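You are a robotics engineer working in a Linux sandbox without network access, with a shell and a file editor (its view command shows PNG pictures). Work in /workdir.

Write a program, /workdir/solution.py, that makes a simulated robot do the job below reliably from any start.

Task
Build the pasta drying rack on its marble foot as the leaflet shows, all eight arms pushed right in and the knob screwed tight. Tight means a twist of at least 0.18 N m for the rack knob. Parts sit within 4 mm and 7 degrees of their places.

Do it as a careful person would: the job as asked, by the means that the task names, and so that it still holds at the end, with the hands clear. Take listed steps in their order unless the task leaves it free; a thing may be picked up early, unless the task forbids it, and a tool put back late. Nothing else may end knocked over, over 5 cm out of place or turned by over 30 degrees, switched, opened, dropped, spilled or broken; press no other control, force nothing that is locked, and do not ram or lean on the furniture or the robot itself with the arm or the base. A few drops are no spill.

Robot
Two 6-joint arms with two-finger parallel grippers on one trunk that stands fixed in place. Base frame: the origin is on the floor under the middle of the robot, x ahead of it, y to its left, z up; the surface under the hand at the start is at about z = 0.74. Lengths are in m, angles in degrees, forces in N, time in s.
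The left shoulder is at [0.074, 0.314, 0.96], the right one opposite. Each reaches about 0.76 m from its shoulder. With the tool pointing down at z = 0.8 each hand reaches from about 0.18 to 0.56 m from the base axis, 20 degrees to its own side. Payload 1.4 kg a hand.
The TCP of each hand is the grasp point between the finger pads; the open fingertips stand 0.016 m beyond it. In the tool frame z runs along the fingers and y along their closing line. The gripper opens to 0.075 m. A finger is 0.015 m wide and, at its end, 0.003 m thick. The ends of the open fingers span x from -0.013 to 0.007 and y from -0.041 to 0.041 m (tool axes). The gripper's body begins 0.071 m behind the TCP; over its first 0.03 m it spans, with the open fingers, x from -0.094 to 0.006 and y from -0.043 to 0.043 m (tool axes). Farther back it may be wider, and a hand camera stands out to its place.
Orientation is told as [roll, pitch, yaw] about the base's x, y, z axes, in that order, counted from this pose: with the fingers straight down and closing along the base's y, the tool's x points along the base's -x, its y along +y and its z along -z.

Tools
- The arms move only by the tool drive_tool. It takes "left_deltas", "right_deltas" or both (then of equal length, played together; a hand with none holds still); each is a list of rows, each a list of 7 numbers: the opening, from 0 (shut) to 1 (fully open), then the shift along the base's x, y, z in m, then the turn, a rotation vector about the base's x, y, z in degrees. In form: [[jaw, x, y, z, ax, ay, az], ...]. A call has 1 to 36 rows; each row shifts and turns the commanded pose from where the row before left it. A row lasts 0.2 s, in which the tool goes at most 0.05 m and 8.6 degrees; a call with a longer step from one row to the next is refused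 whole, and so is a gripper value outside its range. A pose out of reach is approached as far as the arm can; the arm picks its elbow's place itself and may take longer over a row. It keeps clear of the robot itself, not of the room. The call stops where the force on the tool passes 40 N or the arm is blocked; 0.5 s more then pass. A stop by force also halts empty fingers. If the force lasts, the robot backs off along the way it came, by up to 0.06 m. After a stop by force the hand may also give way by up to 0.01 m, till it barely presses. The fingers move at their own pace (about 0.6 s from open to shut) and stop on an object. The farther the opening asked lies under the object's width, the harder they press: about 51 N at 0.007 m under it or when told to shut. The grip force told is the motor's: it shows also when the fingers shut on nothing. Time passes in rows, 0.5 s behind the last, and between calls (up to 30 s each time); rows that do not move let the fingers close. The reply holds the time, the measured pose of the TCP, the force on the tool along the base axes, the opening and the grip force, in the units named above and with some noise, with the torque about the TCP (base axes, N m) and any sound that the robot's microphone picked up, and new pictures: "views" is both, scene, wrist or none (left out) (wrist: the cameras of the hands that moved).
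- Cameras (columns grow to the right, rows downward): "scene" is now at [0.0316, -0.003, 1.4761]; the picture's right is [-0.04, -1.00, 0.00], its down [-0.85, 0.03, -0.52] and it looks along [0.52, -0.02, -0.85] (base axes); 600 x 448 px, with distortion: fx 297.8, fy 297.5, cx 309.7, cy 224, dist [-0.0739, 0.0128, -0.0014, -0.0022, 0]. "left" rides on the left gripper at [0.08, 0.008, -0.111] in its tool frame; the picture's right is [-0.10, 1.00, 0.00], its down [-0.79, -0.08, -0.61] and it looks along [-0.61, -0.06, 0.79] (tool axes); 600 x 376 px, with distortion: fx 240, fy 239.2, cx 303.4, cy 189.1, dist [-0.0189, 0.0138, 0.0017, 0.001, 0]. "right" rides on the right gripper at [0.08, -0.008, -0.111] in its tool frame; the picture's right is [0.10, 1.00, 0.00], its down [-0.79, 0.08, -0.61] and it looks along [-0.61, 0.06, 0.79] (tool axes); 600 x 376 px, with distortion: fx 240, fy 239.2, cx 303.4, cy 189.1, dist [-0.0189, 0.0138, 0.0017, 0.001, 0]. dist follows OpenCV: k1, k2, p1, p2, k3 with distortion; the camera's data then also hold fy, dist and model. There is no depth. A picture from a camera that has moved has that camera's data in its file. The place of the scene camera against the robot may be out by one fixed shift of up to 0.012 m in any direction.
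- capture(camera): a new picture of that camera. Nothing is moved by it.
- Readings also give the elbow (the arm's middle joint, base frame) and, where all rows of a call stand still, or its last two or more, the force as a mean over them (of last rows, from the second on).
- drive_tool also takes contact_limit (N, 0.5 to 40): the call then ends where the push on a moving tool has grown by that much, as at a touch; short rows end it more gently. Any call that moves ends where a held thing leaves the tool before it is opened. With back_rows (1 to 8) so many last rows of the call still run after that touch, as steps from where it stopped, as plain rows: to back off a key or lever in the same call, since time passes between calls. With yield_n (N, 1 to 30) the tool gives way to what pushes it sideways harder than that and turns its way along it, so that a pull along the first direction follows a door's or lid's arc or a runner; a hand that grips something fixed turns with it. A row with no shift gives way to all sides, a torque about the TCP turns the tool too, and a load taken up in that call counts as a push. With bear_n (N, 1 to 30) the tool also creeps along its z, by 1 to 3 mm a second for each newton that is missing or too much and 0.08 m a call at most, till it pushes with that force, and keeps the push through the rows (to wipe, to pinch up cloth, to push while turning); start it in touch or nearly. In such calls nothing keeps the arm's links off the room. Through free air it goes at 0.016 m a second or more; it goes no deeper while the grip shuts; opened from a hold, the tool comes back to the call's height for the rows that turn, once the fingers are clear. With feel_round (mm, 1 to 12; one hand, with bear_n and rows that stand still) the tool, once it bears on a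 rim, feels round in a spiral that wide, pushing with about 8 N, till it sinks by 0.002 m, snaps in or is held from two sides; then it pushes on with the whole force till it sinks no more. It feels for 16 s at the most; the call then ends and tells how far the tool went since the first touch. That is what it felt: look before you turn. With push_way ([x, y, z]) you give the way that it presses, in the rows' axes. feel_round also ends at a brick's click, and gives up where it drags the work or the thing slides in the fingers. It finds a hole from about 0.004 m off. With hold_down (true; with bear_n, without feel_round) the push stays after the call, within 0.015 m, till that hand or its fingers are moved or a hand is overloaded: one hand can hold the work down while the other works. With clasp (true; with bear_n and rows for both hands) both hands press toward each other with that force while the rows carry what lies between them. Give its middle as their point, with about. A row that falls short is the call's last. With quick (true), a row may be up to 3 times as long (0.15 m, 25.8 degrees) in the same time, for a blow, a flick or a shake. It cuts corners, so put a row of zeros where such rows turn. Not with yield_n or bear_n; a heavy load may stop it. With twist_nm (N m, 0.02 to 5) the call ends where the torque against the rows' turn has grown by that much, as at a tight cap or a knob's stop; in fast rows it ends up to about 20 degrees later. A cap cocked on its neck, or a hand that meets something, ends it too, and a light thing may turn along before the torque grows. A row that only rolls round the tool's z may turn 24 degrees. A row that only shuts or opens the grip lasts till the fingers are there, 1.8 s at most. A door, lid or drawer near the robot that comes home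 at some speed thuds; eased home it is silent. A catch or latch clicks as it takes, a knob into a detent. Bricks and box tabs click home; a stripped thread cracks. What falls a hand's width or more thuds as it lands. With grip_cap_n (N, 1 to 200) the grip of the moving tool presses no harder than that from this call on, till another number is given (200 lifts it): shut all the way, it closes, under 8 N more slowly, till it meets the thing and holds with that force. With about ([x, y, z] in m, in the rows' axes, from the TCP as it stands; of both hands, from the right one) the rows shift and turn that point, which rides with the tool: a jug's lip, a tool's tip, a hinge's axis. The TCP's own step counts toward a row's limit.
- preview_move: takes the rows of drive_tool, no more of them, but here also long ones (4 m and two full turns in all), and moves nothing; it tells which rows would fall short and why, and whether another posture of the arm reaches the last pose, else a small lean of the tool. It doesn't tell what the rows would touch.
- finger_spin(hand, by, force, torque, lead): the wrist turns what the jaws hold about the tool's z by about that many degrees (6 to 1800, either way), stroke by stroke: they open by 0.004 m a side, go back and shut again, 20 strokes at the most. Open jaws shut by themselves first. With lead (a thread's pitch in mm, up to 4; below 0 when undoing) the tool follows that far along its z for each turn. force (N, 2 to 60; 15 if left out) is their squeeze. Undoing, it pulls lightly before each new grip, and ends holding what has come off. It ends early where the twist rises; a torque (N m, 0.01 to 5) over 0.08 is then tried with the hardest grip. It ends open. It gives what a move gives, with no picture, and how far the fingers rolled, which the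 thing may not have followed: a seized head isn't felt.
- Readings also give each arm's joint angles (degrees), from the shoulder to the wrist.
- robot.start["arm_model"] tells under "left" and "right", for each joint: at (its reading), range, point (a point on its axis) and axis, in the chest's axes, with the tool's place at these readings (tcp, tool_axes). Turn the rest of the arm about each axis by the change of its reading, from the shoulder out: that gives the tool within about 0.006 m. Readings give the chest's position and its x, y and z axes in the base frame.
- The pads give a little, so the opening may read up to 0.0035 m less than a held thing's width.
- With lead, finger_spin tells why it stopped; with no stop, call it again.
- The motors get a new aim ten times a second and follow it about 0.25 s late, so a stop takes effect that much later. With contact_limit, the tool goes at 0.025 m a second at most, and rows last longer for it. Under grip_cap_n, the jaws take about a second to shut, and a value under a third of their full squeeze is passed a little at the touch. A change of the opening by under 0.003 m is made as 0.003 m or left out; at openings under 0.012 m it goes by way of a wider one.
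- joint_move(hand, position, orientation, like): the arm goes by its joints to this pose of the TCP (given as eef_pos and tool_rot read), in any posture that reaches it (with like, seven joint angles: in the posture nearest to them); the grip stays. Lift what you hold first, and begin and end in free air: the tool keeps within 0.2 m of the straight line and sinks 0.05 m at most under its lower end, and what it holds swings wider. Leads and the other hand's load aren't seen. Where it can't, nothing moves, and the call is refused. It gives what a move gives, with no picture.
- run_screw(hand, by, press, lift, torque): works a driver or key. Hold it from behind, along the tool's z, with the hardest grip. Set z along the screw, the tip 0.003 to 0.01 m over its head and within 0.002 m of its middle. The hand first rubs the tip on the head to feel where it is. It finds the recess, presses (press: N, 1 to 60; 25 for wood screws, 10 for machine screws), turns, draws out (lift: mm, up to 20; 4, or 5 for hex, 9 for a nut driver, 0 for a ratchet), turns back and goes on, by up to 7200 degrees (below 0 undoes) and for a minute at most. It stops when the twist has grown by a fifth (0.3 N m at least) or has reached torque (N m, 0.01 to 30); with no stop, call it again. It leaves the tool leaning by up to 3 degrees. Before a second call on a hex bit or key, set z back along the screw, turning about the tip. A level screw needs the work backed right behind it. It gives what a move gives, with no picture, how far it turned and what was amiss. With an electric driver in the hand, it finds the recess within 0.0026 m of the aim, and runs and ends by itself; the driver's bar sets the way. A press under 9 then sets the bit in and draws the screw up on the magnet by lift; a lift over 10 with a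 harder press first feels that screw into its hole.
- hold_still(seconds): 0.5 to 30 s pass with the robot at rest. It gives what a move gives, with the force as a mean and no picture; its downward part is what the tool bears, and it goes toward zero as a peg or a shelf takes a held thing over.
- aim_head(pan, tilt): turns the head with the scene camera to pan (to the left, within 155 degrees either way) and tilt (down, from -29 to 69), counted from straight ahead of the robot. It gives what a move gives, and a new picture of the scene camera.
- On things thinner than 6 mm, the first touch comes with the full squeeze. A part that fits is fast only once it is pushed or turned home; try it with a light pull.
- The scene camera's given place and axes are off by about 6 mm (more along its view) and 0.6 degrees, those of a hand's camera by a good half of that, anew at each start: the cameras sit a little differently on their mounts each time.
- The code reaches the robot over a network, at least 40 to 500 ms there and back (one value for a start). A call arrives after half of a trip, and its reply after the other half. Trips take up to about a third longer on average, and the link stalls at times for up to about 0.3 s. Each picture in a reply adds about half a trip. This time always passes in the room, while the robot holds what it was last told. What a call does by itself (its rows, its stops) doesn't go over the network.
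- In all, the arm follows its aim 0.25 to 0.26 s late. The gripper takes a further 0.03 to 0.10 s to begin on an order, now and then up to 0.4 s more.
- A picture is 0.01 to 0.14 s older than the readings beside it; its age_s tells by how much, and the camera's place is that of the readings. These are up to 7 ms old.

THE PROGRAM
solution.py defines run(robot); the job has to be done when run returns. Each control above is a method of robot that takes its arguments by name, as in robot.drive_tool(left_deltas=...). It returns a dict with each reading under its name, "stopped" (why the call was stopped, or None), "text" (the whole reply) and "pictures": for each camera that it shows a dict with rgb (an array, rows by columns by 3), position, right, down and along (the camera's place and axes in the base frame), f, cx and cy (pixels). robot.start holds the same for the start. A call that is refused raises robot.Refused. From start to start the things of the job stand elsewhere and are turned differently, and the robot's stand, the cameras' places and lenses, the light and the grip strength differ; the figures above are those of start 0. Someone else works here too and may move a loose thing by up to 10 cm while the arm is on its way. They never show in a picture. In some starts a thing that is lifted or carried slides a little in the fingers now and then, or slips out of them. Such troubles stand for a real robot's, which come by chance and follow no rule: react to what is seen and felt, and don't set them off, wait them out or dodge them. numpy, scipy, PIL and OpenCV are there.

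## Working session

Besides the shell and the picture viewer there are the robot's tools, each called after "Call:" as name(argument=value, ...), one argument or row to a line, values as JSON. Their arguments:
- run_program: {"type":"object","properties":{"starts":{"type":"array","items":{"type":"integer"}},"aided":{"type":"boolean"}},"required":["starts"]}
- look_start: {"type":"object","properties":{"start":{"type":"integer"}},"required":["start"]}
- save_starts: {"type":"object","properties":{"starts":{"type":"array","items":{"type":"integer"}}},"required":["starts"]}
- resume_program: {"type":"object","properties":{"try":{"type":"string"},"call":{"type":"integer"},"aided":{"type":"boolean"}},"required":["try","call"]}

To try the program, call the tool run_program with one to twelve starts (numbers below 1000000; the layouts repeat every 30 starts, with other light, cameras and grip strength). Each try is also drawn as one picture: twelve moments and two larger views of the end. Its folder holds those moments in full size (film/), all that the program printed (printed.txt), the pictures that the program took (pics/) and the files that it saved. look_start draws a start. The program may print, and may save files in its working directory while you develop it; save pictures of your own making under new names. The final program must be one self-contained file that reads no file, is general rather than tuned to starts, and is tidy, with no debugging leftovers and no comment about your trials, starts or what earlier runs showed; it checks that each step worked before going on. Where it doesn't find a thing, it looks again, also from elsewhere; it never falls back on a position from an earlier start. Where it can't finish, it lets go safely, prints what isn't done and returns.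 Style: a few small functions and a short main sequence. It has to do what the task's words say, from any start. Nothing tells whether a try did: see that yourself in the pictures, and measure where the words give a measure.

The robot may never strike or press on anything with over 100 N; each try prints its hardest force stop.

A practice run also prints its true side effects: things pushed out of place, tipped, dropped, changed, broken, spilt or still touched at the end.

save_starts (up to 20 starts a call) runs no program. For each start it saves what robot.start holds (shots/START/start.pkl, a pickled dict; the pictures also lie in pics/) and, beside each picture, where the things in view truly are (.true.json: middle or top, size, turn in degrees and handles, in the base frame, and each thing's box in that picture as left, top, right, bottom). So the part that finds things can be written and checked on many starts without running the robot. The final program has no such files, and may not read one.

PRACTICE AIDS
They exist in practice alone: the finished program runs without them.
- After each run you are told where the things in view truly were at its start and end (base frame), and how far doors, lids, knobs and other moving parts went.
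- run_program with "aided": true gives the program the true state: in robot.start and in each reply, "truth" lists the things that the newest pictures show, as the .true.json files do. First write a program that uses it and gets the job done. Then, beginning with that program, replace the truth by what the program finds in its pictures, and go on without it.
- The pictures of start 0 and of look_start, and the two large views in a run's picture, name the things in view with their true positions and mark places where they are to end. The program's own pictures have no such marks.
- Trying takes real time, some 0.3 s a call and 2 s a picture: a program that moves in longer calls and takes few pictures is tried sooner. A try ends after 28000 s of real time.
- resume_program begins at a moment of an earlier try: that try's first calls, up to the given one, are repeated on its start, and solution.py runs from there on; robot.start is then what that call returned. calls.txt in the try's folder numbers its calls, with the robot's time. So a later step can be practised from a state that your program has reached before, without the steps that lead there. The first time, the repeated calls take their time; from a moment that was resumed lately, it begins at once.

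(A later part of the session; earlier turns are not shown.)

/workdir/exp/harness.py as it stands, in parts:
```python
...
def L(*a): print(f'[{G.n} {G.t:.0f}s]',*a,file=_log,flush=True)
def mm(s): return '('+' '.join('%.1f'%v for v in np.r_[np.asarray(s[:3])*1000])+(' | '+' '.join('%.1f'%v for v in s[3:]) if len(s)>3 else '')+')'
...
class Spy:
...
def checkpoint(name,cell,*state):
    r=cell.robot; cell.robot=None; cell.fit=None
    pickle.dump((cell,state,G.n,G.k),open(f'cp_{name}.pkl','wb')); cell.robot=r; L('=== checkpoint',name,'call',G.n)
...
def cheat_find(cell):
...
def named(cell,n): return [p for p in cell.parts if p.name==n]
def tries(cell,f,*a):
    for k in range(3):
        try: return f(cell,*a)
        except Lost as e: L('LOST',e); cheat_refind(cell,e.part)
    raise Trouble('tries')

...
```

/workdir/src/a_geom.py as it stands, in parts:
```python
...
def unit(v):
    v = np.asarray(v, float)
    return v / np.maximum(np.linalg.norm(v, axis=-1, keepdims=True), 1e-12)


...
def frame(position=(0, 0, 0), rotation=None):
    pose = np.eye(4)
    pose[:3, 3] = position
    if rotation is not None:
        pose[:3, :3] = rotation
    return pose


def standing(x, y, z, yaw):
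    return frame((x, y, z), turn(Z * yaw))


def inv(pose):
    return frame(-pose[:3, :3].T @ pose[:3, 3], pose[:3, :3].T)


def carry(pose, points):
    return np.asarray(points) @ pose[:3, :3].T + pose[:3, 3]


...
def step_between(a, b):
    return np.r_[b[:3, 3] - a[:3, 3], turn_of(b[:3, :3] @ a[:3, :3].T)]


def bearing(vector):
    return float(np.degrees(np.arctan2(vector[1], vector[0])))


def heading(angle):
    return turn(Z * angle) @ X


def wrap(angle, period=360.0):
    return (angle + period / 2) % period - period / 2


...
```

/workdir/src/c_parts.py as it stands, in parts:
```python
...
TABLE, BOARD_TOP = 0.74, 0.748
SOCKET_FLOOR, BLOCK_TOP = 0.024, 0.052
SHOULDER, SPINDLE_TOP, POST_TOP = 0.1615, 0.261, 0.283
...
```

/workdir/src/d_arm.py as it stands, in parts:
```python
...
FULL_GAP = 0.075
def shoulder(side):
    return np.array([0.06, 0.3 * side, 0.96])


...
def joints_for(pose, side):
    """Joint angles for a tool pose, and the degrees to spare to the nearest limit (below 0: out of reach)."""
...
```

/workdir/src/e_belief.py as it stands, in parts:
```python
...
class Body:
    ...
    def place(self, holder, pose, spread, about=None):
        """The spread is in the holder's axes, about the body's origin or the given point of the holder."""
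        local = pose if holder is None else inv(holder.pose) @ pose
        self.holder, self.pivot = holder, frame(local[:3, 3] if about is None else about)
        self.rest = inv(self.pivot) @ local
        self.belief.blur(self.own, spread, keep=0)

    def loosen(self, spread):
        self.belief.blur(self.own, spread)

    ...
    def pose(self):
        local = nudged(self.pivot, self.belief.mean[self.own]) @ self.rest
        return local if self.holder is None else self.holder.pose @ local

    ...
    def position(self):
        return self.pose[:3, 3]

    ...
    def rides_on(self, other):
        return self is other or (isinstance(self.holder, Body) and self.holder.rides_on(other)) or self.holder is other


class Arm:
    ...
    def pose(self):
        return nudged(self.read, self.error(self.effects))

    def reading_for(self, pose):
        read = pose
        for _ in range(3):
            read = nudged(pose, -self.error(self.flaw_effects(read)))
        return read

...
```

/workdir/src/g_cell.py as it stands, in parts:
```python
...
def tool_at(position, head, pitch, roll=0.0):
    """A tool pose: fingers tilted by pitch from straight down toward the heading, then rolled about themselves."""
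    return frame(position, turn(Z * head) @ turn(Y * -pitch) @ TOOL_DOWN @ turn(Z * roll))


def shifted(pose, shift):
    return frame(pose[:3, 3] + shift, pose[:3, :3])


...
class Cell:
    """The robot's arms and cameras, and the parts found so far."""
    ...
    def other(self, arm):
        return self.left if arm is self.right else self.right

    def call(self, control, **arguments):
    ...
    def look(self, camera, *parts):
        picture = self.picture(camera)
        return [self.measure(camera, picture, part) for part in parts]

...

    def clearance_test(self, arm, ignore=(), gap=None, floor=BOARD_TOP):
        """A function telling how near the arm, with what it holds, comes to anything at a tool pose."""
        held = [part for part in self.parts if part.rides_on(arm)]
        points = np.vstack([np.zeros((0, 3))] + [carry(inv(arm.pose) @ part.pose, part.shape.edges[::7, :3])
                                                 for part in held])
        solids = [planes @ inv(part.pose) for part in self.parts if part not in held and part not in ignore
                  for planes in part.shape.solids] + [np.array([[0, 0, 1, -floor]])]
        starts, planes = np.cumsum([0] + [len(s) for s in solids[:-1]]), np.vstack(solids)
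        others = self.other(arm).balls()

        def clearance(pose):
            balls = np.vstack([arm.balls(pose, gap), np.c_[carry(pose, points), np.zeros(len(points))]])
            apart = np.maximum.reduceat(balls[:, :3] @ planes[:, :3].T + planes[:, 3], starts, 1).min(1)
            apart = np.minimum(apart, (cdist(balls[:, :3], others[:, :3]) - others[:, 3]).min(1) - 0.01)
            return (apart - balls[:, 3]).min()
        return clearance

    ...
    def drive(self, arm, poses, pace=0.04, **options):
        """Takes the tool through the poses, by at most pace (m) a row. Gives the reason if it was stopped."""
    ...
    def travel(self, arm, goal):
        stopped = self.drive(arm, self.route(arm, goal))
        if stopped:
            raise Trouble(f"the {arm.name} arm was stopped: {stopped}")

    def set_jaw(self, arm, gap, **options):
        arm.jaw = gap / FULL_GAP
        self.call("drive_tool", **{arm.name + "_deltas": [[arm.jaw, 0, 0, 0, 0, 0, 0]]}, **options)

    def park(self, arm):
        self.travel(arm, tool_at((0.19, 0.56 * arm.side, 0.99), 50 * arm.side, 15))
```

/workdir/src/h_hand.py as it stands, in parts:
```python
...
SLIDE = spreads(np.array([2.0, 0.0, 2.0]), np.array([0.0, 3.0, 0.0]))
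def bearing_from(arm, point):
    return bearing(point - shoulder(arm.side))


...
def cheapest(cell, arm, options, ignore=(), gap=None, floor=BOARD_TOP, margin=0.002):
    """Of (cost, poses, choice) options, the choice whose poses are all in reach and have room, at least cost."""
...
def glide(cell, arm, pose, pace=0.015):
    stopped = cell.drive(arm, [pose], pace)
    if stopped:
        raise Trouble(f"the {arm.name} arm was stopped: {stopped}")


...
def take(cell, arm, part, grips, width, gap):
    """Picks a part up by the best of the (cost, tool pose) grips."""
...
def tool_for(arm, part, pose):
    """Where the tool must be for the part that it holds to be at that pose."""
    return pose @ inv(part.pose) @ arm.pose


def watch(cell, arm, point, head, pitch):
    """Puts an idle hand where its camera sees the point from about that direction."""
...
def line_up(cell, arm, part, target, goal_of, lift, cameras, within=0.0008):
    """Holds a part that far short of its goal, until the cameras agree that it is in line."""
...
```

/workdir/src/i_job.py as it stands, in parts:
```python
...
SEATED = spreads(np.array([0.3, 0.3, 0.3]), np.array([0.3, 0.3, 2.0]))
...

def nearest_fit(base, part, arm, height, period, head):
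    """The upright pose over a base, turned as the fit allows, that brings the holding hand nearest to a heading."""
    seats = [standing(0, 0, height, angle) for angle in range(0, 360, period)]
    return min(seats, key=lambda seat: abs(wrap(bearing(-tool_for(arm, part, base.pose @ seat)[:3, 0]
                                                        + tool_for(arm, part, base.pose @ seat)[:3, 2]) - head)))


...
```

```bash
cd /workdir; cat exp/harness.py exp/e4.py tmp/base.py tmp/m.py build.py; nproc; free -g
```

```text
# ---- practice harness
import sys,time,pickle,types,traceback,os
np.set_printoptions(precision=1,suppress=True,linewidth=220)
_m=types.ModuleType('sol'); sys.modules['sol']=_m
for _k,_v in list(globals().items()):
    if isinstance(_v,type) and _v.__module__==__name__: _v.__module__='sol'; setattr(_m,_k,_v)
_log=open('log.txt','w'); G=types.SimpleNamespace(n=0,truth=[],k=0,t=0,reply=None,pic=None)
def L(*a): print(f'[{G.n} {G.t:.0f}s]',*a,file=_log,flush=True)
def mm(s): return '('+' '.join('%.1f'%v for v in np.r_[np.asarray(s[:3])*1000])+(' | '+' '.join('%.1f'%v for v in s[3:]) if len(s)>3 else '')+')'
def true_pose(t):
    T=standing(*t['centre'],t['yaw'])
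    if t['name']=='rack post': T=T@frame((0,0,0),turn(X*-90))@frame(-Z*0.1415)
    if t['name']=='marble foot': T=T@frame(-Z*0.026)
    return T
def centre_of(p): return carry(p.pose,Z*{'rack post':0.1415,'marble foot':0.026}.get(p.name,0))
def truth_of(p):
    c=[t for t in G.truth if t['name']==p.name]
    return min(c,key=lambda t:np.linalg.norm(t['centre']-centre_of(p))) if c else None
def vs_truth(p):
    t=truth_of(p)
    return 'est-true '+mm(centre_of(p)-t['centre'])+' yaw %s tilt %s'%(t['yaw'],t['tilt']) if t else ''
class Spy:
    def __init__(s,r): s.r=r; s.start=r.start; s.Refused=r.Refused
    def __getattr__(s,n):
        f=getattr(s.r,n)
        def g(**k):
            G.n+=1; o=f(**k); G.reply=o; G.t=o.get('time',G.t)
            if o.get('pictures') and 'truth' in o: G.truth=o['truth']
            if n!='capture':
                d=''
                for h in('left','right'):
                    if h+'_deltas' in k:
                        a=np.array(k[h+'_deltas']); d+=f"{h[0].upper()} {len(a)}r {mm(a[:,1:].sum(0))} -> {mm(o[h+'_eef_pos']) if h+'_eef_pos' in o else ''} F{o.get(h+'_mean force',o.get(h+'_contact_force'))} T{o.get(h+'_torque')} gap {o.get(h+'_finger_gap')} "
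                ex={a:b for a,b in k.items() if 'deltas' not in a}
                snd=[l for l in o['text'].split('\n') if any(w in l.lower() for w in('sound','heard','felt','click','thud','crack','short'))]
                L('  ',n if n!='drive_tool' else '',d,ex or '',o.get('stopped') or '',snd or '')
            return o
        return g
_measure=Cell.measure
def measure(self,camera,picture,part):
    before=inv(camera.pose)@part.pose; R=camera.pose[:3,:3]; view=self.view(camera,picture,part)
    res=_measure(self,camera,picture,part); f=self.fit; s=step_between(before,f.pose); G.k+=1
    L(f'#{G.k} {camera.name} sees {part.name}: {res} q{f.quality:.2f} n{f.count} |x|{np.linalg.norm(f.x):.1f} step',mm(np.r_[R@s[:3],R@s[3:]]),vs_truth(part))
    os.makedirs('m',exist_ok=True)
    pickle.dump((picture.rgb.astype(np.uint8),{k:getattr(picture,k) for k in('pose','focal','centre','dist','grey')},view.solids,view.balls,part.name,before,f.pose,f.root,camera.name,res),open(f'm/{G.k}.pkl','wb'))
    return res
Cell.measure=measure
def checkpoint(name,cell,*state):
    r=cell.robot; cell.robot=None; cell.fit=None
    pickle.dump((cell,state,G.n,G.k),open(f'cp_{name}.pkl','wb')); cell.robot=r; L('=== checkpoint',name,'call',G.n)
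def restore(path,robot):
    cell,state,G.n,G.k=pickle.load(open(path,'rb')); cell.robot=Spy(robot); return cell,state
SHAPES={'marble foot':FOOT,'rack post':POST,'light hub':LIGHT_HUB,'dark hub':DARK_HUB,'wooden spacer':SPACER,'wooden washer':WASHER,'rack knob':KNOB,'rack arm':DOWEL}
def cheat_find(cell):
    for a in cell.arms: cell.park(a)
    o=cell.call('aim_head',pan=-8,tilt=56); pic=Picture(o['pictures']['scene'],cell.greys['scene'])
    cell.head.place(None,pic.pose,spreads(7,0.6))
    pickle.dump((o['pictures']['scene'],o['truth'],cell.greys['scene']),open('scene.pkl','wb'))
    for t in sorted(o['truth'],key=lambda t:t['centre'][0]):
        if t['name'] in SHAPES:
            p=Body(cell.belief,t['name'],SHAPES[t['name']]); cell.parts.append(p); cheat_place(p,t)
    for p in cell.parts: cell.measure(cell.head,pic,p)
def cheat_place(p,t):
    loose=p.name in('light hub','dark hub','wooden spacer','rack knob')
    p.place(None,true_pose(t),spreads(np.array([10,10,4 if loose else 0.3]),np.array([5,5,4] if loose else [0.2,0.2,4]))); p.floor=0.742 if p.name=='light hub' else BOARD_TOP
def cheat_refind(cell,p):
    for a in cell.arms:
        if not any(q.rides_on(a) for q in cell.parts): cell.park(a)
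    pic=cell.picture(cell.head); cheat_place(p,truth_of(p)); cell.measure(cell.head,pic,p)
def named(cell,n): return [p for p in cell.parts if p.name==n]
def tries(cell,f,*a):
    for k in range(3):
        try: return f(cell,*a)
        except Lost as e: L('LOST',e); cheat_refind(cell,e.part)
    raise Trouble('tries')

class Watchdog(BaseException): pass
def _alarm(*a): raise Watchdog()
def run(robot):
    import signal,threading
    signal.signal(signal.SIGALRM,_alarm); signal.alarm(globals().get('LIMIT',1500))
    t=threading.Timer(globals().get('LIMIT',1500)+60,lambda:os._exit(1)); t.daemon=True; t.start()
    try: main(robot)
    except (Exception,Watchdog) as e:
        L(traceback.format_exc()); print('EXC',repr(e)[:150])
def main(robot):
    cell=Cell(Spy(robot)); cheat_find(cell); foot,post=named(cell,'marble foot')[0],named(cell,'rack post')[0]
    for a in cell.arms:
        tries(cell,calibrate,a,foot)
        if a is cell.left: cell.park(a)
    y=(post.position[1]+named(cell,'rack arm')[2].position[1]-0.05)/2
    site=np.array([0.06+np.sqrt(0.47**2-(y+0.3)**2),y,TABLE])
    tries(cell,move_foot,foot,site); checkpoint('foot',cell)
    seat=tries(cell,fit_post,foot,post); checkpoint('hover',cell,seat)
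    a=cell.right
    cell.drive(a,[shifted(tool_for(a,post,foot.pose@seat),-Z*0.004)],0.005,contact_limit=8)
    cell.look(cell.left.camera,foot,post); L('left to go',mm(step_between(post.pose,foot.pose@seat)))
    for f in (10,20,30):
        o=cell.call('drive_tool',right_deltas=[[0,0,0,0,0,0,0]]*10,bear_n=f,push_way=[0,0,-1]); L(o['text'][-500:])
        cell.look(cell.left.camera,foot,post); L('left to go',mm(step_between(post.pose,foot.pose@seat)))
    post.place(foot,foot.pose@seat,SEATED*2)
    cell.set_jaw(a,0.06); glide(cell,a,a.pose@frame(-Z*0.06)); cell.look(a.camera,foot,post); cell.look(cell.left.camera,foot,post)
    L('post in foot',mm(step_between(foot.pose@seat,post.pose))); checkpoint('post',cell)
import sys; sys.path.insert(0,'/workdir')
import pickle, json, time, glob
for f in sorted(glob.glob('/workdir/src/[a-z]_*.py')): exec(compile(open(f).read(),f,'exec'))
from dev import pose as rpose, q6, Kin, Rec
np.set_printoptions(precision=2,suppress=True,linewidth=200)
def tile(ims,cols,w,h,out='tmp/a.png',labels=None):
    T=[]
    for k,im in enumerate(ims):
        s=min(w/im.shape[1],h/im.shape[0]); im=cv2.resize(im,None,fx=s,fy=s,interpolation=cv2.INTER_AREA if s<1 else cv2.INTER_CUBIC)[:h,:w]
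        c=np.zeros((h,w,3),np.uint8); c[:im.shape[0],:im.shape[1]]=im
        if labels: cv2.putText(c,str(labels[k]),(4,16),0,0.5,(0,255,255),1)
        T.append(c)
    while len(T)%cols: T.append(T[0]*0)
    cv2.imwrite(out,np.vstack([np.hstack(T[i:i+cols]) for i in range(0,len(T),cols)]))
def bright(pic,sc=1,gamma=0.7):
    return cv2.resize((255*(pic.rgb[:,:,::-1]/255)**gamma).astype(np.uint8),None,fx=sc,fy=sc,interpolation=cv2.INTER_CUBIC)
def draw_balls(im,pic,B,sc):
    B=moved(B,inv(pic.pose)); m=np.zeros(im.shape[:2],np.uint8)
    for b in B:
        if b[2]<b[3]+0.005 or np.abs(b[:2]/b[2]).max()>1.7: continue
        d=unit(b[:3]); u=unit(np.cross(d,X)); v=np.cross(d,u); a=np.linspace(0,6.28,16)[:,None]
        cv2.fillPoly(m,[((pic.pixels(b[:3]+b[3]*(u*np.cos(a)+v*np.sin(a)))+0.5)*sc).astype(np.int32)],1)
    cv2.drawContours(im,cv2.findContours(m,cv2.RETR_LIST,cv2.CHAIN_APPROX_NONE)[0],-1,(0,0,255),1)
    return im
def draw_outline(im,view,shape,pose,sc):
    o=Outline(view,shape,pose,np.eye(6)*1e-3)
    if not len(o): return o.pixels
    off,sure,drop=o.offsets(2)
    for p,d,s in zip(o.pixels,off-0.84*drop,sure):
        cv2.circle(im,tuple(np.round(((p+0.5)*sc-0.5)*16).astype(int)),int(5*sc+4),(255,0,0) if abs(d)<0.8 and s>0.3 else (0,0,255),-1,cv2.LINE_AA,4)
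    return o.pixels
def true_pose(t):
    T=standing(*t['centre'],t['yaw'])
    if t['name']=='rack post': T=T@frame((0,0,0),turn(X*-90))@frame(-Z*0.1415)
    if t['name']=='marble foot': T=T@frame(-Z*0.026)
    return T
"""m.py rundir [-f] cols size k k k-k ...: overlays of measurements"""
exec(open('/workdir/tmp/base.py').read())
SHAPES={'marble foot':FOOT,'rack post':POST,'light hub':LIGHT_HUB,'dark hub':DARK_HUB,'wooden spacer':SPACER,'wooden washer':WASHER,'rack knob':KNOB,'rack arm':DOWEL}
def load(d,k):
    rgb,at,solids,balls,name,before,after,root,cam,res=pickle.load(open(f'{d}/m/{k}.pkl','rb'))[:10]
    P=at['pose']; pic=Picture(dict(rgb=rgb,right=P[:3,0],down=P[:3,1],along=P[:3,2],position=P[:3,3],f=at['focal'][0],fy=at['focal'][1],cx=at['centre'][0]+.5,cy=at['centre'][1]+.5,dist=at['dist']),at['grey'])
    return View(pic,solids,balls),name,before,after,root,cam,res
if __name__=='__main__':
    a=sys.argv[1:]; full='-f' in a; raw='-r' in a; a=[x for x in a if x not in('-f','-r')]
    d=glob.glob('runs/'+a[0]+'*')[0] if not a[0].startswith('runs') else a[0]; cols,size=int(a[1]),int(a[2]); ks=[]
    for x in a[3:]: ks+=list(range(int(x.split('-')[0]),int(x.split('-')[-1])+1))
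    ims=[];lab=[]
    for k in ks:
        v,name,before,after,root,cam,res=load(d,k); sc=1.5 if full else 3; im=bright(v.picture,sc)
        px=draw_outline(im.copy() if raw else im,v,SHAPES[name],after,sc)
        if not full:
            if not len(px): px=v.picture.pixels(carry(after,SHAPES[name].edges[:,:3]))
            c=np.clip((px.min(0)+px.max(0))/2,0,v.picture.size); h=min(max((px.max(0)-px.min(0)).max()/2+15,30),300); lo=np.maximum(c-h,0)*sc; hi=(c+h)*sc
            im=im[int(lo[1]):int(hi[1]),int(lo[0]):int(hi[0])]
        ims.append(im if cam=='scene' else np.ascontiguousarray(im[::-1,::-1])); lab.append(f'{k} {cam} {name} {res}')
    tile(ims,cols,size,int(size*0.64) if full else size,labels=lab)
"""build.py [experiment.py]: joins src/*.py (and a practice harness) into solution.py"""
import glob,sys
s='\n\n'.join(open(f).read() for f in sorted(glob.glob('/workdir/src/[a-z]_*.py')))
for f in sys.argv[1:]: s+='\n\n'+open(f).read()
open('/workdir/solution.py','w').write(s); compile(s,'s','exec')
2
               total        used        free      shared  buff/cache   available
Mem:               3           0           3           0           0           3
Swap:              0           0           0
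```

View /workdir/start0/pics/000_scene.png

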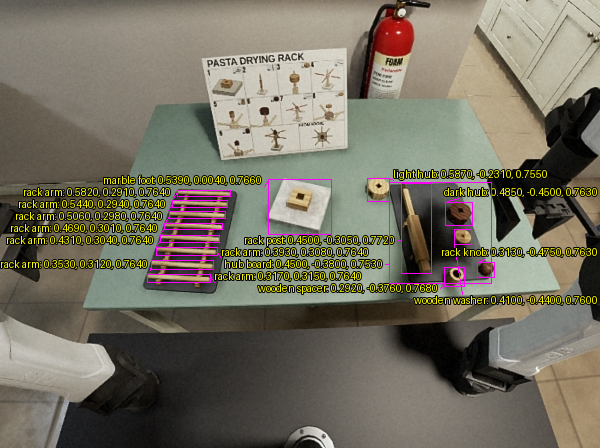

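```bash
cd /workdir; ls runs | tail -30; ls runs/013_start144; tail -60 runs/013_start144/log.txt | cut -c1-260
```

```text
005_start0
006_start0
007_start0
008_start3
009_start120
009_start121
009_start122
009_start123
009_start124
009_start125
009_start126
009_start127
009_start128
009_start129
009_start130
009_start131
010_start132
010_start133
010_start134
010_start135
011_start136
011_start137
011_start138
011_start139
012_start140
012_start141
012_start142
012_start143
013_start144
013_start145
calls.txt
cp_foot.pkl
cp_hover.pkl
cp_post.pkl
film
film.png
log.txt
m
pics
printed.txt
scene.pkl
solution.py
[59 153s] #36 right sees marble foot: None q0.00 n0 |x|0.0 step (0.0 0.0 0.0 | 0.0 0.0 0.0) est-true (3.3 -4.6 -0.0) yaw -64.0 tilt 0
[59 153s] #37 right sees rack post: True q0.86 n94 |x|0.2 step (-0.4 -0.2 -0.2 | -0.0 0.0 -0.0) est-true (2.7 -2.5 1.2) yaw -64.0 tilt 0
[60 156s]     R 4r (2.8 0.1 -24.7 | 0.5 -0.5 -0.0) -> (485.7 -96.3 924.1) F[-2.05, -0.89, 1.68] T[-0.07, 0.03, -0.02] gap 0.0274    
[61 156s] #38 left sees marble foot: True q0.89 n216 |x|0.5 step (0.0 -0.3 -0.2 | 0.0 0.1 -0.1) est-true (3.3 -4.6 -0.0) yaw -64.0 tilt 0
[61 156s] #39 left sees rack post: True q0.98 n159 |x|0.7 step (-0.4 0.5 0.5 | 0.0 -0.1 -0.0) est-true (3.3 -3.4 0.6) yaw -64.0 tilt 0
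[61 156s] === checkpoint hover call 61
[62 158s]     R 10r (0.2 -0.3 -38.2 | 0.1 0.0 -0.0) -> (486.3 -96.1 914.9) F[2.9, 1.0, -0.8] T[0.12, -0.19, -0.04] gap 0.0274  {'contact_limit': 8} stopped in row 4 (right hand): the force on the tool changed by as much as was asked; the commanded pose now lie
[63 158s] #40 left sees marble foot: True q0.86 n202 |x|0.4 step (0.1 -0.3 -0.0 | -0.0 0.0 -0.1) est-true (3.4 -4.8 -0.0) yaw -64.0 tilt 0
[63 158s] #41 left sees rack post: True q0.74 n151 |x|1.1 step (-0.4 -0.1 0.1 | -0.1 0.2 0.0) est-true (2.7 -3.1 0.6) yaw -63.0 tilt 1
[63 158s] left to go (-0.4 -0.7 -25.1 | 0.1 0.1 -0.0)
[64 160s]     R 10r (0.0 0.0 0.0 | 0.0 0.0 0.0) -> (487.2 -96.2 910.6) F[-1.17, -0.28, 3.06] T[0.09, -0.13, 0.0] gap 0.0274  {'bear_n': 10, 'push_way': [0, 0, -1]}  ['right hand out of reach, approached as far as the arm can: row 2 (row 2: joint 4 at its end (
[64 160s] 3, 0.0]
right_finger_gap: 0.0274
right_finger_force: 57.6
right_joint angles: [25.1, 30.6, 0.0, 145.3, -87.7, 88.0, -3.0]
right_elbow: [0.2001, -0.234, 1.1871]
right hand out of reach, approached as far as the arm can: row 2 (row 2: joint 4 at its end (1 is at the shoulder); short by 0.0 m and 0.0 degrees)
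right joints allow a turn about the tool's z of: [10.0, 0.0]
chest position: [-0.0, 0.0001, 0.9599]
chest axes: [[1.0, 0.0, 0.0], [0.0, 1.0, 0.0], [0.0, 0.0, 1.0]]
head pan, tilt: [-8.0, 56.0]
[65 160s] #42 left sees marble foot: True q0.84 n206 |x|0.4 step (0.1 -0.3 -0.1 | 0.0 0.0 -0.0) est-true (3.5 -4.9 -0.1) yaw -64.0 tilt 0
[65 160s] #43 left sees rack post: True q0.95 n156 |x|1.6 step (-0.5 -0.1 0.2 | -0.1 0.3 0.1) est-true (2.7 -3.0 0.5) yaw -63.0 tilt 1
[65 160s] left to go (-0.1 -0.5 -21.0 | 0.2 -0.4 -0.1)
[66 161s]     R 10r (0.0 0.0 0.0 | 0.0 0.0 0.0) -> (487.7 -95.6 908.9) F[-2.5, -0.9, 0.8] T[0.05, -0.12, 0.01] gap 0.0274  {'bear_n': 20, 'push_way': [0, 0, -1]}  ['right hand out of reach, approached as far as the arm can: row 1 (row 1: joint 4 at its end (1 
[66 161s] 2, 0.01]
right_finger_gap: 0.0274
right_finger_force: 57.9
right_joint angles: [25.1, 31.0, 0.0, 145.1, -87.7, 88.0, -3.0]
right_elbow: [0.201, -0.234, 1.1861]
right hand out of reach, approached as far as the arm can: row 1 (row 1: joint 4 at its end (1 is at the shoulder); short by 0.0 m and 0.0 degrees)
right joints allow a turn about the tool's z of: [10.0, 0.0]
chest position: [-0.0, 0.0001, 0.9599]
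chest axes: [[1.0, 0.0, 0.0], [0.0, 1.0, 0.0], [0.0, 0.0, 1.0]]
head pan, tilt: [-8.0, 56.0]
[67 161s] #44 left sees marble foot: True q0.85 n207 |x|0.4 step (0.1 -0.1 -0.1 | 0.0 0.0 -0.0) est-true (3.4 -5.0 -0.1) yaw -64.0 tilt 0
[67 161s] #45 left sees rack post: True q0.99 n156 |x|1.1 step (-0.2 -0.0 0.0 | -0.1 0.2 0.0) est-true (3.2 -3.3 0.8) yaw -63.0 tilt 1
[67 161s] left to go (-0.2 -0.9 -19.4 | 0.4 -0.6 -0.2)
[68 162s]     R 10r (0.0 0.0 0.0 | 0.0 0.0 0.0) -> (487.7 -95.5 908.9) F[-2.1, -0.3, 0.8] T[0.02, -0.09, -0.01] gap 0.0274  {'bear_n': 30, 'push_way': [0, 0, -1]}  ['right hand out of reach, approached as far as the arm can: row 1 (row 1: joint 4 at its end (1
[68 162s] , -0.01]
right_finger_gap: 0.0274
right_finger_force: 58.1
right_joint angles: [25.1, 31.0, 0.0, 145.0, -87.7, 88.0, -3.0]
right_elbow: [0.201, -0.234, 1.1861]
right hand out of reach, approached as far as the arm can: row 1 (row 1: joint 4 at its end (1 is at the shoulder); short by 0.0 m and 0.0 degrees)
right joints allow a turn about the tool's z of: [10.0, 0.0]
chest position: [-0.0, 0.0001, 0.9599]
chest axes: [[1.0, 0.0, 0.0], [0.0, 1.0, 0.0], [0.0, 0.0, 1.0]]
head pan, tilt: [-8.0, 56.0]
[69 162s] #46 left sees marble foot: True q0.86 n202 |x|0.4 step (0.1 -0.1 -0.1 | 0.0 0.0 -0.0) est-true (3.4 -5.1 -0.1) yaw -64.0 tilt 0
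[69 162s] #47 left sees rack post: True q0.98 n155 |x|0.7 step (-0.1 -0.0 -0.0 | -0.0 0.1 -0.0) est-true (3.2 -3.1 0.8) yaw -63.0 tilt 1
[69 162s] left to go (-0.0 -1.1 -19.4 | 0.4 -0.6 -0.2)
[70 164s]     R 1r (0.0 0.0 0.0 | 0.0 0.0 0.0) -> (488.3 -95.0 909.9) F[-1.29, -0.14, -1.65] T[0.01, -0.02, 0.01] gap 0.0604    
[71 165s]     R 6r (-53.6 -26.8 0.1 | -0.0 0.0 0.0) -> (488.3 -95.0 910.0) F[0.1, -0.3, -1.0] T[0.0, 0.04, 0.02] gap 0.0604    ['right hand out of reach, approached as far as the arm can: row 1 (row 1: joint 4 at its end (1 is at the shoulder); short by 0.016 
[72 165s] #48 right sees marble foot: None q0.00 n0 |x|0.0 step (0.0 0.0 0.0 | 0.0 0.0 0.0) est-true (3.4 -5.1 -0.1) yaw -64.0 tilt 0
[72 165s] #49 right sees rack post: True q0.81 n142 |x|2.2 step (-1.9 1.4 0.5 | 0.2 -0.5 0.0) est-true (1.3 -3.7 -0.4) yaw -64.0 tilt 0
[73 165s] #50 left sees marble foot: True q0.86 n188 |x|0.4 step (0.0 -0.2 -0.1 | 0.0 0.0 -0.0) est-true (3.4 -4.9 -0.1) yaw -64.0 tilt 0
[73 165s] #51 left sees rack post: True q0.91 n140 |x|2.2 step (0.4 0.2 0.5 | -0.2 0.5 -0.6) est-true (2.7 -3.1 0.0) yaw -64.0 tilt 0
[73 165s] post in foot (-0.3 0.3 0.6 | -0.3 -0.2 -0.6)
[73 165s] === checkpoint post call 73
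```

```bash
cd /workdir; cat > tmp/site.py <<'E'
exec(open('/workdir/tmp/base.py').read())
def sp(p,h,t,side,roll=0): return joints_for(tool_at(p,h,t,roll),side)[1]
def rng(f,hs):
    ok=[h for h in hs if f(h)>6]
    if not ok: return '   --    '
    # print runs
    runs=[];s=ok[0];p=s
    for h in ok[1:]+[999]:
        if h-p>5: runs.append((s,p)); s=h
        p=h
    return ','.join(f'{a}..{b}' for a,b in runs)
for y in (-0.17,-0.11,-0.05,0.0,0.06):
  for d in (0.44,0.47,0.50,0.53,0.56):
    x=0.06+np.sqrt(d*d-(y+.3)**2); s=np.array([x,y,0]); b=bearing(s-shoulder(-1)); hs=list(range(-90,91,5))
    post=rng(lambda h:min(sp(s+Z*z-heading(b+h)*r,b+h,84,-1) for z,r in((0.9,0),(0.96,0),(0.92,0.035))),hs)
    hub=rng(lambda h:min(sp(s+Z*z,b+h,48,-1) for z in(0.97,1.08)),hs)
    hold=rng(lambda h:min(sp(s+Z*z-heading(b+h)*r,b+h,50,-1) for z,r in((1.012,0),(1.05,0.03))),hs)
    dl=rng(lambda h:min(sp(s+Z*z-heading(h)*r,h,45,1) for z in(0.944,1.014) for r in(0.105,0.16)),list(range(-150,30,5)))
    print(f'y{y:.2f} d{d} x{x:.2f} bR {b:.0f} bL {bearing(s-shoulder(1)):.0f} | post {post} | hub {hub} | hold {hold} | dowel(abs) {dl}')
E
python3 tmp/site.py
```

```text
y-0.17 d0.44 x0.48 bR 17 bL -48 | post -55..55 | hub -60..60 | hold -60..60 | dowel(abs) -80..-15
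y-0.17 d0.47 x0.51 bR 16 bL -46 | post -60..60 | hub -55..55 | hold -60..60 | dowel(abs) -75..-20
y-0.17 d0.5 x0.54 bR 15 bL -44 | post -60..60 | hub -45..45 | hold -55..55 | dowel(abs) -65..-25
y-0.17 d0.53 x0.57 bR 14 bL -42 | post -60..60 | hub -35..35 | hold -50..50 | dowel(abs) -45..-40
y-0.17 d0.56 x0.60 bR 13 bL -41 | post -60..60 | hub -10..10 | hold -40..40 | dowel(abs)    --    
y-0.11 d0.44 x0.46 bR 26 bL -46 | post -55..55 | hub -60..60 | hold -60..60 | dowel(abs) -95..0
y-0.11 d0.47 x0.49 bR 24 bL -44 | post -60..60 | hub -55..55 | hold -60..60 | dowel(abs) -85..0
y-0.11 d0.5 x0.52 bR 22 bL -42 | post -60..60 | hub -45..45 | hold -55..55 | dowel(abs) -80..-5
y-0.11 d0.53 x0.55 bR 21 bL -40 | post -60..60 | hub -35..35 | hold -50..50 | dowel(abs) -70..-10
y-0.11 d0.56 x0.59 bR 20 bL -38 | post -60..60 | hub -10..10 | hold -40..40 | dowel(abs) -60..-15
y-0.05 d0.44 x0.42 bR 35 bL -44 | post -55..55 | hub -60..60 | hold -60..60 | dowel(abs) -95..10
y-0.05 d0.47 x0.46 bR 32 bL -41 | post -60..60 | hub -55..55 | hold -60..60 | dowel(abs) -95..10
y-0.05 d0.5 x0.49 bR 30 bL -39 | post -60..60 | hub -45..45 | hold -55..55 | dowel(abs) -90..10
y-0.05 d0.53 x0.53 bR 28 bL -37 | post -60..60 | hub -35..35 | hold -50..50 | dowel(abs) -80..10
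y-0.05 d0.56 x0.56 bR 27 bL -35 | post -60..60 | hub -10..10 | hold -40..40 | dowel(abs) -75..5
y0.00 d0.44 x0.38 bR 43 bL -43 | post -55..55 | hub -60..60 | hold -60..60 | dowel(abs) -95..10
y0.00 d0.47 x0.42 bR 40 bL -40 | post -60..60 | hub -55..55 | hold -60..60 | dowel(abs) -95..15
y0.00 d0.5 x0.46 bR 37 bL -37 | post -60..60 | hub -45..45 | hold -55..55 | dowel(abs) -90..15
y0.00 d0.53 x0.50 bR 34 bL -34 | post -60..60 | hub -35..35 | hold -50..50 | dowel(abs) -85..15
y0.00 d0.56 x0.53 bR 32 bL -32 | post -60..60 | hub -10..10 | hold -40..40 | dowel(abs) -80..15
y0.06 d0.44 x0.31 bR 55 bL -43 | post -55..55 | hub -60..60 | hold -60..60 | dowel(abs) -90..0
y0.06 d0.47 x0.36 bR 50 bL -38 | post -60..60 | hub -55..55 | hold -60..60 | dowel(abs) -90..10
y0.06 d0.5 x0.41 bR 46 bL -35 | post -60..60 | hub -45..45 | hold -55..55 | dowel(abs) -85..20
y0.06 d0.53 x0.45 bR 43 bL -32 | post -60..60 | hub -35..35 | hold -50..50 | dowel(abs) -85..20
y0.06 d0.56 x0.49 bR 40 bL -29 | post -60..60 | hub -10..10 | hold -40..40 | dowel(abs) -80..25
```

```bash
cd /workdir; python3 - <<'E'
import re
s=open('src/g_cell.py').read()
s=s.replace('''    def clearance_test(self, arm, ignore=(), gap=None, floor=BOARD_TOP):
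        """A function telling how near the arm, with what it holds, comes to anything at a tool pose."""
        held = [part for part in self.parts if part.rides_on(arm)]
        points = np.vstack([np.zeros((0, 3))] + [carry(inv(arm.pose) @ part.pose, part.shape.edges[::7, :3])
                                                 for part in held])
''','''    def clearance_test(self, arm, ignore=(), gap=None, floor=BOARD_TOP):
        """A function telling how near the arm, with what it holds, comes to anything at a tool pose."""
        held = [part for part in self.parts if part.rides_on(arm)]
        points = np.vstack([np.zeros((0, 3))] + [carry(inv(arm.pose) @ part.pose, part.shape.edges[::7, :3])
                                                 for part in held if part not in ignore])
''')
s=s.replace('''    def set_jaw(self, arm, gap, **options):
        arm.jaw = gap / FULL_GAP
        self.call("drive_tool", **{arm.name + "_deltas": [[arm.jaw, 0, 0, 0, 0, 0, 0]]}, **options)
''','''    def stay(self, arm, seconds, **options):
        rows = [[arm.jaw, 0, 0, 0, 0, 0, 0]] * int(np.clip(seconds / 0.2, 1, 36))
        return self.call("drive_tool", **{arm.name + "_deltas": rows}, **options)

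    def set_jaw(self, arm, gap, **options):
        arm.jaw = gap / FULL_GAP
        self.stay(arm, 0, **options)

    def press(self, arm, way, force, seconds, **options):
        """Lets the tool creep along a way until it bears with that force."""
        way = unit(step_between(arm.read, arm.reading_for(shifted(arm.pose, 0.02 * way)))[:3])
        return self.stay(arm, seconds, bear_n=force, push_way=way.tolist(), **options)
''')
open('src/g_cell.py','w').write(s)

s=open('src/i_job.py').read()
s=s[:s.index('def nearest_fit')]
s+='''def hand_heading(pose):
    return bearing(pose[:3, 2] - pose[:3, 0])


def best_seat(cell, arm, part, base, height, period, lifts, head):
    """The upright pose on a base, turned as the fit allows, that suits the holding hand best."""
    options = []
    for angle in range(0, 360, period):
        seat = standing(0, 0, height, angle)
        tool = tool_for(arm, part, base.pose @ seat)
        options.append((abs(wrap(hand_heading(tool) - head)) / 3, [shifted(tool, Z * up) for up in lifts], seat))
    return cheapest(cell, arm, options, cell.parts)


def short_of(part, goal, way):
    return (goal[:3, 3] - part.position) @ way


def let_go(cell, arm, gap, back):
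    """Opens the fingers and draws them back, the way the hand came from."""
    cell.set_jaw(arm, gap)
    glide(cell, arm, shifted(arm.pose, back[1] * Z - back[0] * heading(hand_heading(arm.pose))))


def fit_post(cell, foot, post):
    arm, eye, head = cell.right, cell.left.camera, bearing(post.pose[:3, 2])
    take(cell, arm, post, [(abs(along - 0.125) * 1000 + 2 * pitch,
                            tool_at(carry(post.pose, Z * along) + Z * 0.001, head, pitch))
                           for along in (0.11, 0.118, 0.125, 0.135) for pitch in (-7, -3, 2)], 0.028, 0.042)
    seat = best_seat(cell, arm, post, foot, SOCKET_FLOOR, 90, (0, 0.06), bearing_from(arm, foot.position))
    cell.travel(arm, shifted(tool_for(arm, post, foot.pose @ seat), Z * 0.06))
    watch(cell, cell.left, foot.position + Z * 0.085, hand_heading(arm.pose) - 90, 40)
    post.loosen(SLIDE)
    for camera in (eye, arm.camera):
        cell.look(camera, foot, post)
    line_up(cell, arm, post, [foot], lambda: foot.pose @ seat, Z * 0.034, [eye])
    cell.press(arm, -Z, 6, 3.0)
    cell.look(eye, foot, post)
    L('to go', mm(step_between(post.pose, foot.pose @ seat)))
    post.place(foot, foot.pose @ seat, SEATED * 2)
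    let_go(cell, arm, 0.06, (0.04, 0.03))
    for camera in (eye, arm.camera):
        cell.look(camera, foot, post)
    L('seated', mm(step_between(post.pose, foot.pose @ seat)))


def ring_grips(part, pad_height, turns):
    """Grips from behind and above, with the pads that high over the part's middle."""
    return [(abs(pitch - 48) + 2000 * up + 4 * (angle % 90 == 0), part.pose @ tool_at(Z * (pad_height + up), angle, pitch)
             @ frame(-Z * 0.006)) for angle in range(0, 360, turns) for pitch in (42, 48, 53) for up in (0, 0.003)]


def bring_over_post(cell, post, part, height, period):
    """Holds a part in line with the post, just over its stud. Gives its seat on the post."""
    arm, eye = cell.right, cell.left.camera
    bottom = -part.shape.edges[:, 2].min()
    over = POST_TOP + bottom - height
    seat = best_seat(cell, arm, part, post, height, period, (0.03, over + 0.02), bearing_from(arm, post.position))
    cell.travel(arm, shifted(tool_for(arm, part, post.pose @ seat), Z * (over + 0.02)))
    watch(cell, cell.left, carry(post.pose, Z * (POST_TOP - 0.02)), hand_heading(arm.pose) - 90, 65)
    part.loosen(SLIDE)
    rack = [other for other in cell.parts if other.rides_on(post)]
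    for camera in (eye, arm.camera):
        cell.look(camera, *rack, part)
    line_up(cell, arm, part, [post], lambda: post.pose @ seat, Z * (over + 0.004), [eye, arm.camera], 0.0006)
    return seat


def slip_on(cell, post, part, height, period, width, pad_height):
    arm, eye = cell.right, cell.left.camera
    take(cell, arm, part, ring_grips(part, pad_height, period // 2), width, min(width + 0.018, FULL_GAP))
    seat = bring_over_post(cell, post, part, height, period)
    clearance = cell.clearance_test(arm, [part])
    lowest = next(up for up in np.arange(0.001, 0.08, 0.002)
                  if clearance(shifted(tool_for(arm, part, post.pose @ seat), Z * up)) > 0.002)
    L('lowest', lowest)
    cell.drive(arm, [shifted(tool_for(arm, part, post.pose @ seat), Z * lowest)], 0.006, contact_limit=14)
    cell.look(eye, post, part)
    L('to go', mm(step_between(part.pose, post.pose @ seat)))
    part.place(post, post.pose @ seat, SEATED * 2)
    let_go(cell, arm, min(width + 0.02, FULL_GAP), (0.05, 0.03))
    for camera in (eye, arm.camera):
        cell.look(camera, post, part)
    L('seated', mm(step_between(part.pose, post.pose @ seat)))
'''
open('src/i_job.py','w').write(s)
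E
cat > exp/e5.py <<'E'
LIMIT=900
def main(robot):
    cell=Cell(Spy(robot)); cheat_find(cell); foot,post=named(cell,'marble foot')[0],named(cell,'rack post')[0]
    for a in cell.arms:
        tries(cell,calibrate,a,foot)
        if a is cell.left: cell.park(a)
    y=(post.position[1]+named(cell,'rack arm')[2].position[1]-0.05)/2
    site=np.array([0.06+np.sqrt(0.47**2-(y+0.3)**2),y,TABLE])
    tries(cell,move_foot,foot,site); checkpoint('foot',cell)
    tries(cell,fit_post,foot,post); checkpoint('post',cell)
    tries(cell,slip_on,post,named(cell,'light hub')[0],SHOULDER+0.015,90,0.06,0.005); checkpoint('light',cell)
E
python3 build.py exp/harness.py exp/e5.py
```

```text
(no output)
```

Call:
run_program(
  starts=[146,147,148,149],
  aided=true,
)

```text
start 146: the program ran to its end; ended at 251 s after 114 calls; force stops 0; side effects: none; picture: runs/014_start146/film.png
truly, at the start (base frame, m): marble foot middle [0.551, -0.082, 0.766], turned -103.0 degrees; rack post middle [0.452, -0.373, 0.772], turned -93.0 degrees; light hub middle [0.582, -0.46, 0.763], turned -93.0 degrees; rack arm middle [0.326, 0.23, 0.764], turned -90.0 degrees; rack arm middle [0.362, 0.23, 0.764], turned -90.0 degrees; rack arm middle [0.402, 0.23, 0.764], turned -90.0 degrees; rack arm middle [0.44, 0.23, 0.764], turned -90.0 degrees; dark hub middle [0.479, -0.519, 0.763], turned -93.0 degrees; rack arm middle [0.478, 0.23, 0.764], turned -90.0 degrees; rack arm middle [0.516, 0.23, 0.764], turned -90.0 degrees; rack arm middle [0.554, 0.231, 0.764], turned -90.0 degrees; rack arm middle [0.592, 0.231, 0.764], turned -90.0 degrees; wooden spacer middle [0.307, -0.292, 0.76], turned 154.0 degrees; wooden washer middle [0.405, -0.505, 0.76], turned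 87.0 degrees; rack knob middle [0.345, -0.42, 0.763], turned -112.0 degrees; arm board middle [0.458, 0.23, 0.751], turned -90.0 degrees
truly, at the end (base frame, m): marble foot middle [0.487, -0.09, 0.766], turned -67.0 degrees; rack post middle [0.487, -0.09, 0.906], turned -67.0 degrees; light hub middle [0.487, -0.091, 0.942], turned 23.0 degrees; rack arm middle [0.326, 0.23, 0.764], turned -90.0 degrees; rack arm middle [0.362, 0.23, 0.764], turned -90.0 degrees; rack arm middle [0.402, 0.23, 0.764], turned -90.0 degrees; rack arm middle [0.44, 0.23, 0.764], turned -90.0 degrees; dark hub middle [0.479, -0.52, 0.763], turned -93.0 degrees; rack arm middle [0.478, 0.23, 0.764], turned -90.0 degrees; rack arm middle [0.516, 0.23, 0.764], turned -90.0 degrees; wooden spacer middle [0.307, -0.292, 0.76], turned 154.0 degrees; wooden washer middle [0.405, -0.505, 0.76], turned 87.0 degrees; rack knob middle [0.345, -0.42, 0.763], turned -112.0 degrees; hub board middle [0.448, -0.448, 0.753], turned -93.0 degrees; arm board middle [0.458, 0.23, 0.751], turned -90.0 degrees

start 147: the program ran to its end; ended at 151 s after 70 calls; force stops 0; side effects: none; picture: runs/014_start147/film.png
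truly, at the start (base frame, m): marble foot middle [0.522, -0.04, 0.766], turned -63.0 degrees; rack post middle [0.5, -0.255, 0.772], turned -90.0 degrees; light hub middle [0.733, -0.21, 0.755], turned -160.0 degrees; rack arm middle [0.372, 0.258, 0.764], turned -75.0 degrees; rack arm middle [0.407, 0.268, 0.764], turned -75.0 degrees; rack arm middle [0.445, 0.278, 0.764], turned -75.0 degrees; rack arm middle [0.482, 0.288, 0.764], turned -75.0 degrees; dark hub middle [0.535, -0.4, 0.763], turned -90.0 degrees; rack arm middle [0.519, 0.298, 0.764], turned -75.0 degrees; rack arm middle [0.555, 0.308, 0.764], turned -75.0 degrees; rack arm middle [0.592, 0.317, 0.764], turned -75.0 degrees; rack arm middle [0.629, 0.327, 0.764], turned -75.0 degrees; wooden spacer middle [0.37, -0.425, 0.768], turned 173.0 degrees; wooden washer middle [0.46, -0.39, 0.76], turned 90.0 degrees; rack knob middle [0.337, -0.195, 0.755], turned -53.0 degrees; hub board middle [0.5, -0.33, 0.753], turned -90.0 degrees
truly, at the end (base frame, m): marble foot middle [0.436, -0.014, 0.766], turned -54.0 degrees; rack post middle [0.436, -0.014, 0.906], turned -55.0 degrees; light hub middle [0.733, -0.21, 0.755], turned -160.0 degrees; rack arm middle [0.372, 0.258, 0.764], turned -75.0 degrees; dark hub middle [0.535, -0.4, 0.763], turned -90.0 degrees; rack arm middle [0.519, 0.298, 0.764], turned -75.0 degrees; rack arm middle [0.555, 0.308, 0.764], turned -75.0 degrees; rack arm middle [0.592, 0.317, 0.764], turned -75.0 degrees; rack arm middle [0.629, 0.327, 0.764], turned -75.0 degrees; wooden spacer middle [0.37, -0.425, 0.768], turned 173.0 degrees; wooden washer middle [0.46, -0.39, 0.76], turned 90.0 degrees; rack knob middle [0.337, -0.195, 0.755], turned -53.0 degrees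; arm board middle [0.499, 0.292, 0.751], turned -75.0 degrees; hub board middle [0.5, -0.33, 0.753], turned -90.0 degrees
EXC Trouble('no free way for the right arm')

start 148: the program ran to its end; ended at 144 s after 63 calls; force stops 0; side effects: none; picture: runs/014_start148/film.png
truly, at the start (base frame, m): marble foot middle [0.495, -0.003, 0.766], turned -84.0 degrees; rack post middle [0.497, -0.326, 0.772], turned -94.0 degrees; light hub middle [0.774, -0.323, 0.755], turned -54.0 degrees; rack arm middle [0.375, 0.211, 0.764], turned -79.0 degrees; rack arm middle [0.41, 0.218, 0.764], turned -79.0 degrees; rack arm middle [0.45, 0.226, 0.764], turned -79.0 degrees; rack arm middle [0.487, 0.234, 0.764], turned -79.0 degrees; dark hub middle [0.523, -0.473, 0.763], turned -94.0 degrees; rack arm middle [0.524, 0.241, 0.764], turned -79.0 degrees; rack arm middle [0.561, 0.249, 0.764], turned -79.0 degrees; rack arm middle [0.599, 0.256, 0.764], turned -79.0 degrees; rack arm middle [0.636, 0.263, 0.764], turned -79.0 degrees; wooden spacer middle [0.496, -0.246, 0.76], turned 174.0 degrees; wooden washer middle [0.449, -0.458, 0.76], turned 86.0 degrees; rack knob middle [0.352, -0.439, 0.763], turned 109.0 degrees; hub board middle [0.492, -0.4, 0.753], turned -94.0 degrees
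truly, at the end (base frame, m): marble foot middle [0.473, -0.057, 0.766], turned -59.0 degrees; rack post middle [0.473, -0.057, 0.906], turned -60.0 degrees; light hub middle [0.774, -0.323, 0.755], turned -54.0 degrees; rack arm middle [0.375, 0.211, 0.764], turned -79.0 degrees; rack arm middle [0.41, 0.218, 0.764], turned -79.0 degrees; rack arm middle [0.45, 0.226, 0.764], turned -79.0 degrees; dark hub middle [0.523, -0.472, 0.763], turned -94.0 degrees; rack arm middle [0.599, 0.256, 0.764], turned -79.0 degrees; rack arm middle [0.636, 0.263, 0.764], turned -79.0 degrees; wooden spacer middle [0.496, -0.246, 0.76], turned 174.0 degrees; wooden washer middle [0.449, -0.458, 0.76], turned 86.0 degrees; rack knob middle [0.352, -0.439, 0.763], turned 109.0 degrees; arm board middle [0.504, 0.237, 0.751], turned -79.0 degrees; hub board middle [0.492, -0.4, 0.753], turned -94.0 degrees; leaflet middle [0.838, 0.097, 0.873], turned -103.0 degrees
EXC Trouble('the right arm cannot reach that far')

start 149: the program ran to its end; ended at 155 s after 68 calls; force stops 0; side effects: none; picture: runs/014_start149/film.png
truly, at the start (base frame, m): marble foot middle [0.525, -0.11, 0.766], turned -63.0 degrees; rack post middle [0.429, -0.36, 0.772], turned -90.0 degrees; light hub middle [0.708, -0.339, 0.755], turned 160.0 degrees; rack arm middle [0.316, 0.122, 0.764], turned -87.0 degrees; rack arm middle [0.352, 0.124, 0.764], turned -87.0 degrees; rack arm middle [0.392, 0.125, 0.764], turned -87.0 degrees; rack arm middle [0.43, 0.127, 0.764], turned -87.0 degrees; dark hub middle [0.493, -0.29, 0.755], turned 178.0 degrees; rack arm middle [0.468, 0.129, 0.764], turned -87.0 degrees; rack arm middle [0.506, 0.13, 0.764], turned -87.0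 degrees; rack arm middle [0.544, 0.132, 0.764], turned -87.0 degrees; rack arm middle [0.582, 0.134, 0.764], turned -87.0 degrees; wooden spacer middle [0.493, -0.418, 0.768], turned 172.0 degrees; wooden washer middle [0.389, -0.495, 0.76], turned 90.0 degrees; rack knob middle [0.3, -0.431, 0.763], turned 135.0 degrees; hub board middle [0.429, -0.435, 0.753], turned -90.0 degrees
truly, at the end (base frame, m): marble foot middle [0.505, -0.136, 0.766], turned -69.0 degrees; rack post middle [0.505, -0.137, 0.906], turned -69.0 degrees; light hub middle [0.708, -0.339, 0.755], turned 160.0 degrees; rack arm middle [0.316, 0.122, 0.764], turned -87.0 degrees; rack arm middle [0.352, 0.124, 0.764], turned -87.0 degrees; rack arm middle [0.392, 0.125, 0.764], turned -87.0 degrees; rack arm middle [0.43, 0.127, 0.764], turned -87.0 degrees; dark hub middle [0.493, -0.29, 0.755], turned 178.0 degrees; rack arm middle [0.468, 0.129, 0.764], turned -87.0 degrees; rack arm middle [0.506, 0.13, 0.764], turned -87.0 degrees; rack arm middle [0.544, 0.132, 0.764], turned -87.0 degrees; rack arm middle [0.582, 0.134, 0.764], turned -87.0 degrees; wooden spacer middle [0.493, -0.418, 0.768], turned 172.0 degrees; wooden washer middle [0.389, -0.495, 0.76], turned 90.0 degrees; rack knob middle [0.3, -0.431, 0.763], turned 135.0 degrees; arm board middle [0.448, 0.128, 0.751], turned -87.0 degrees
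EXC Trouble('no free way for the right arm')
```

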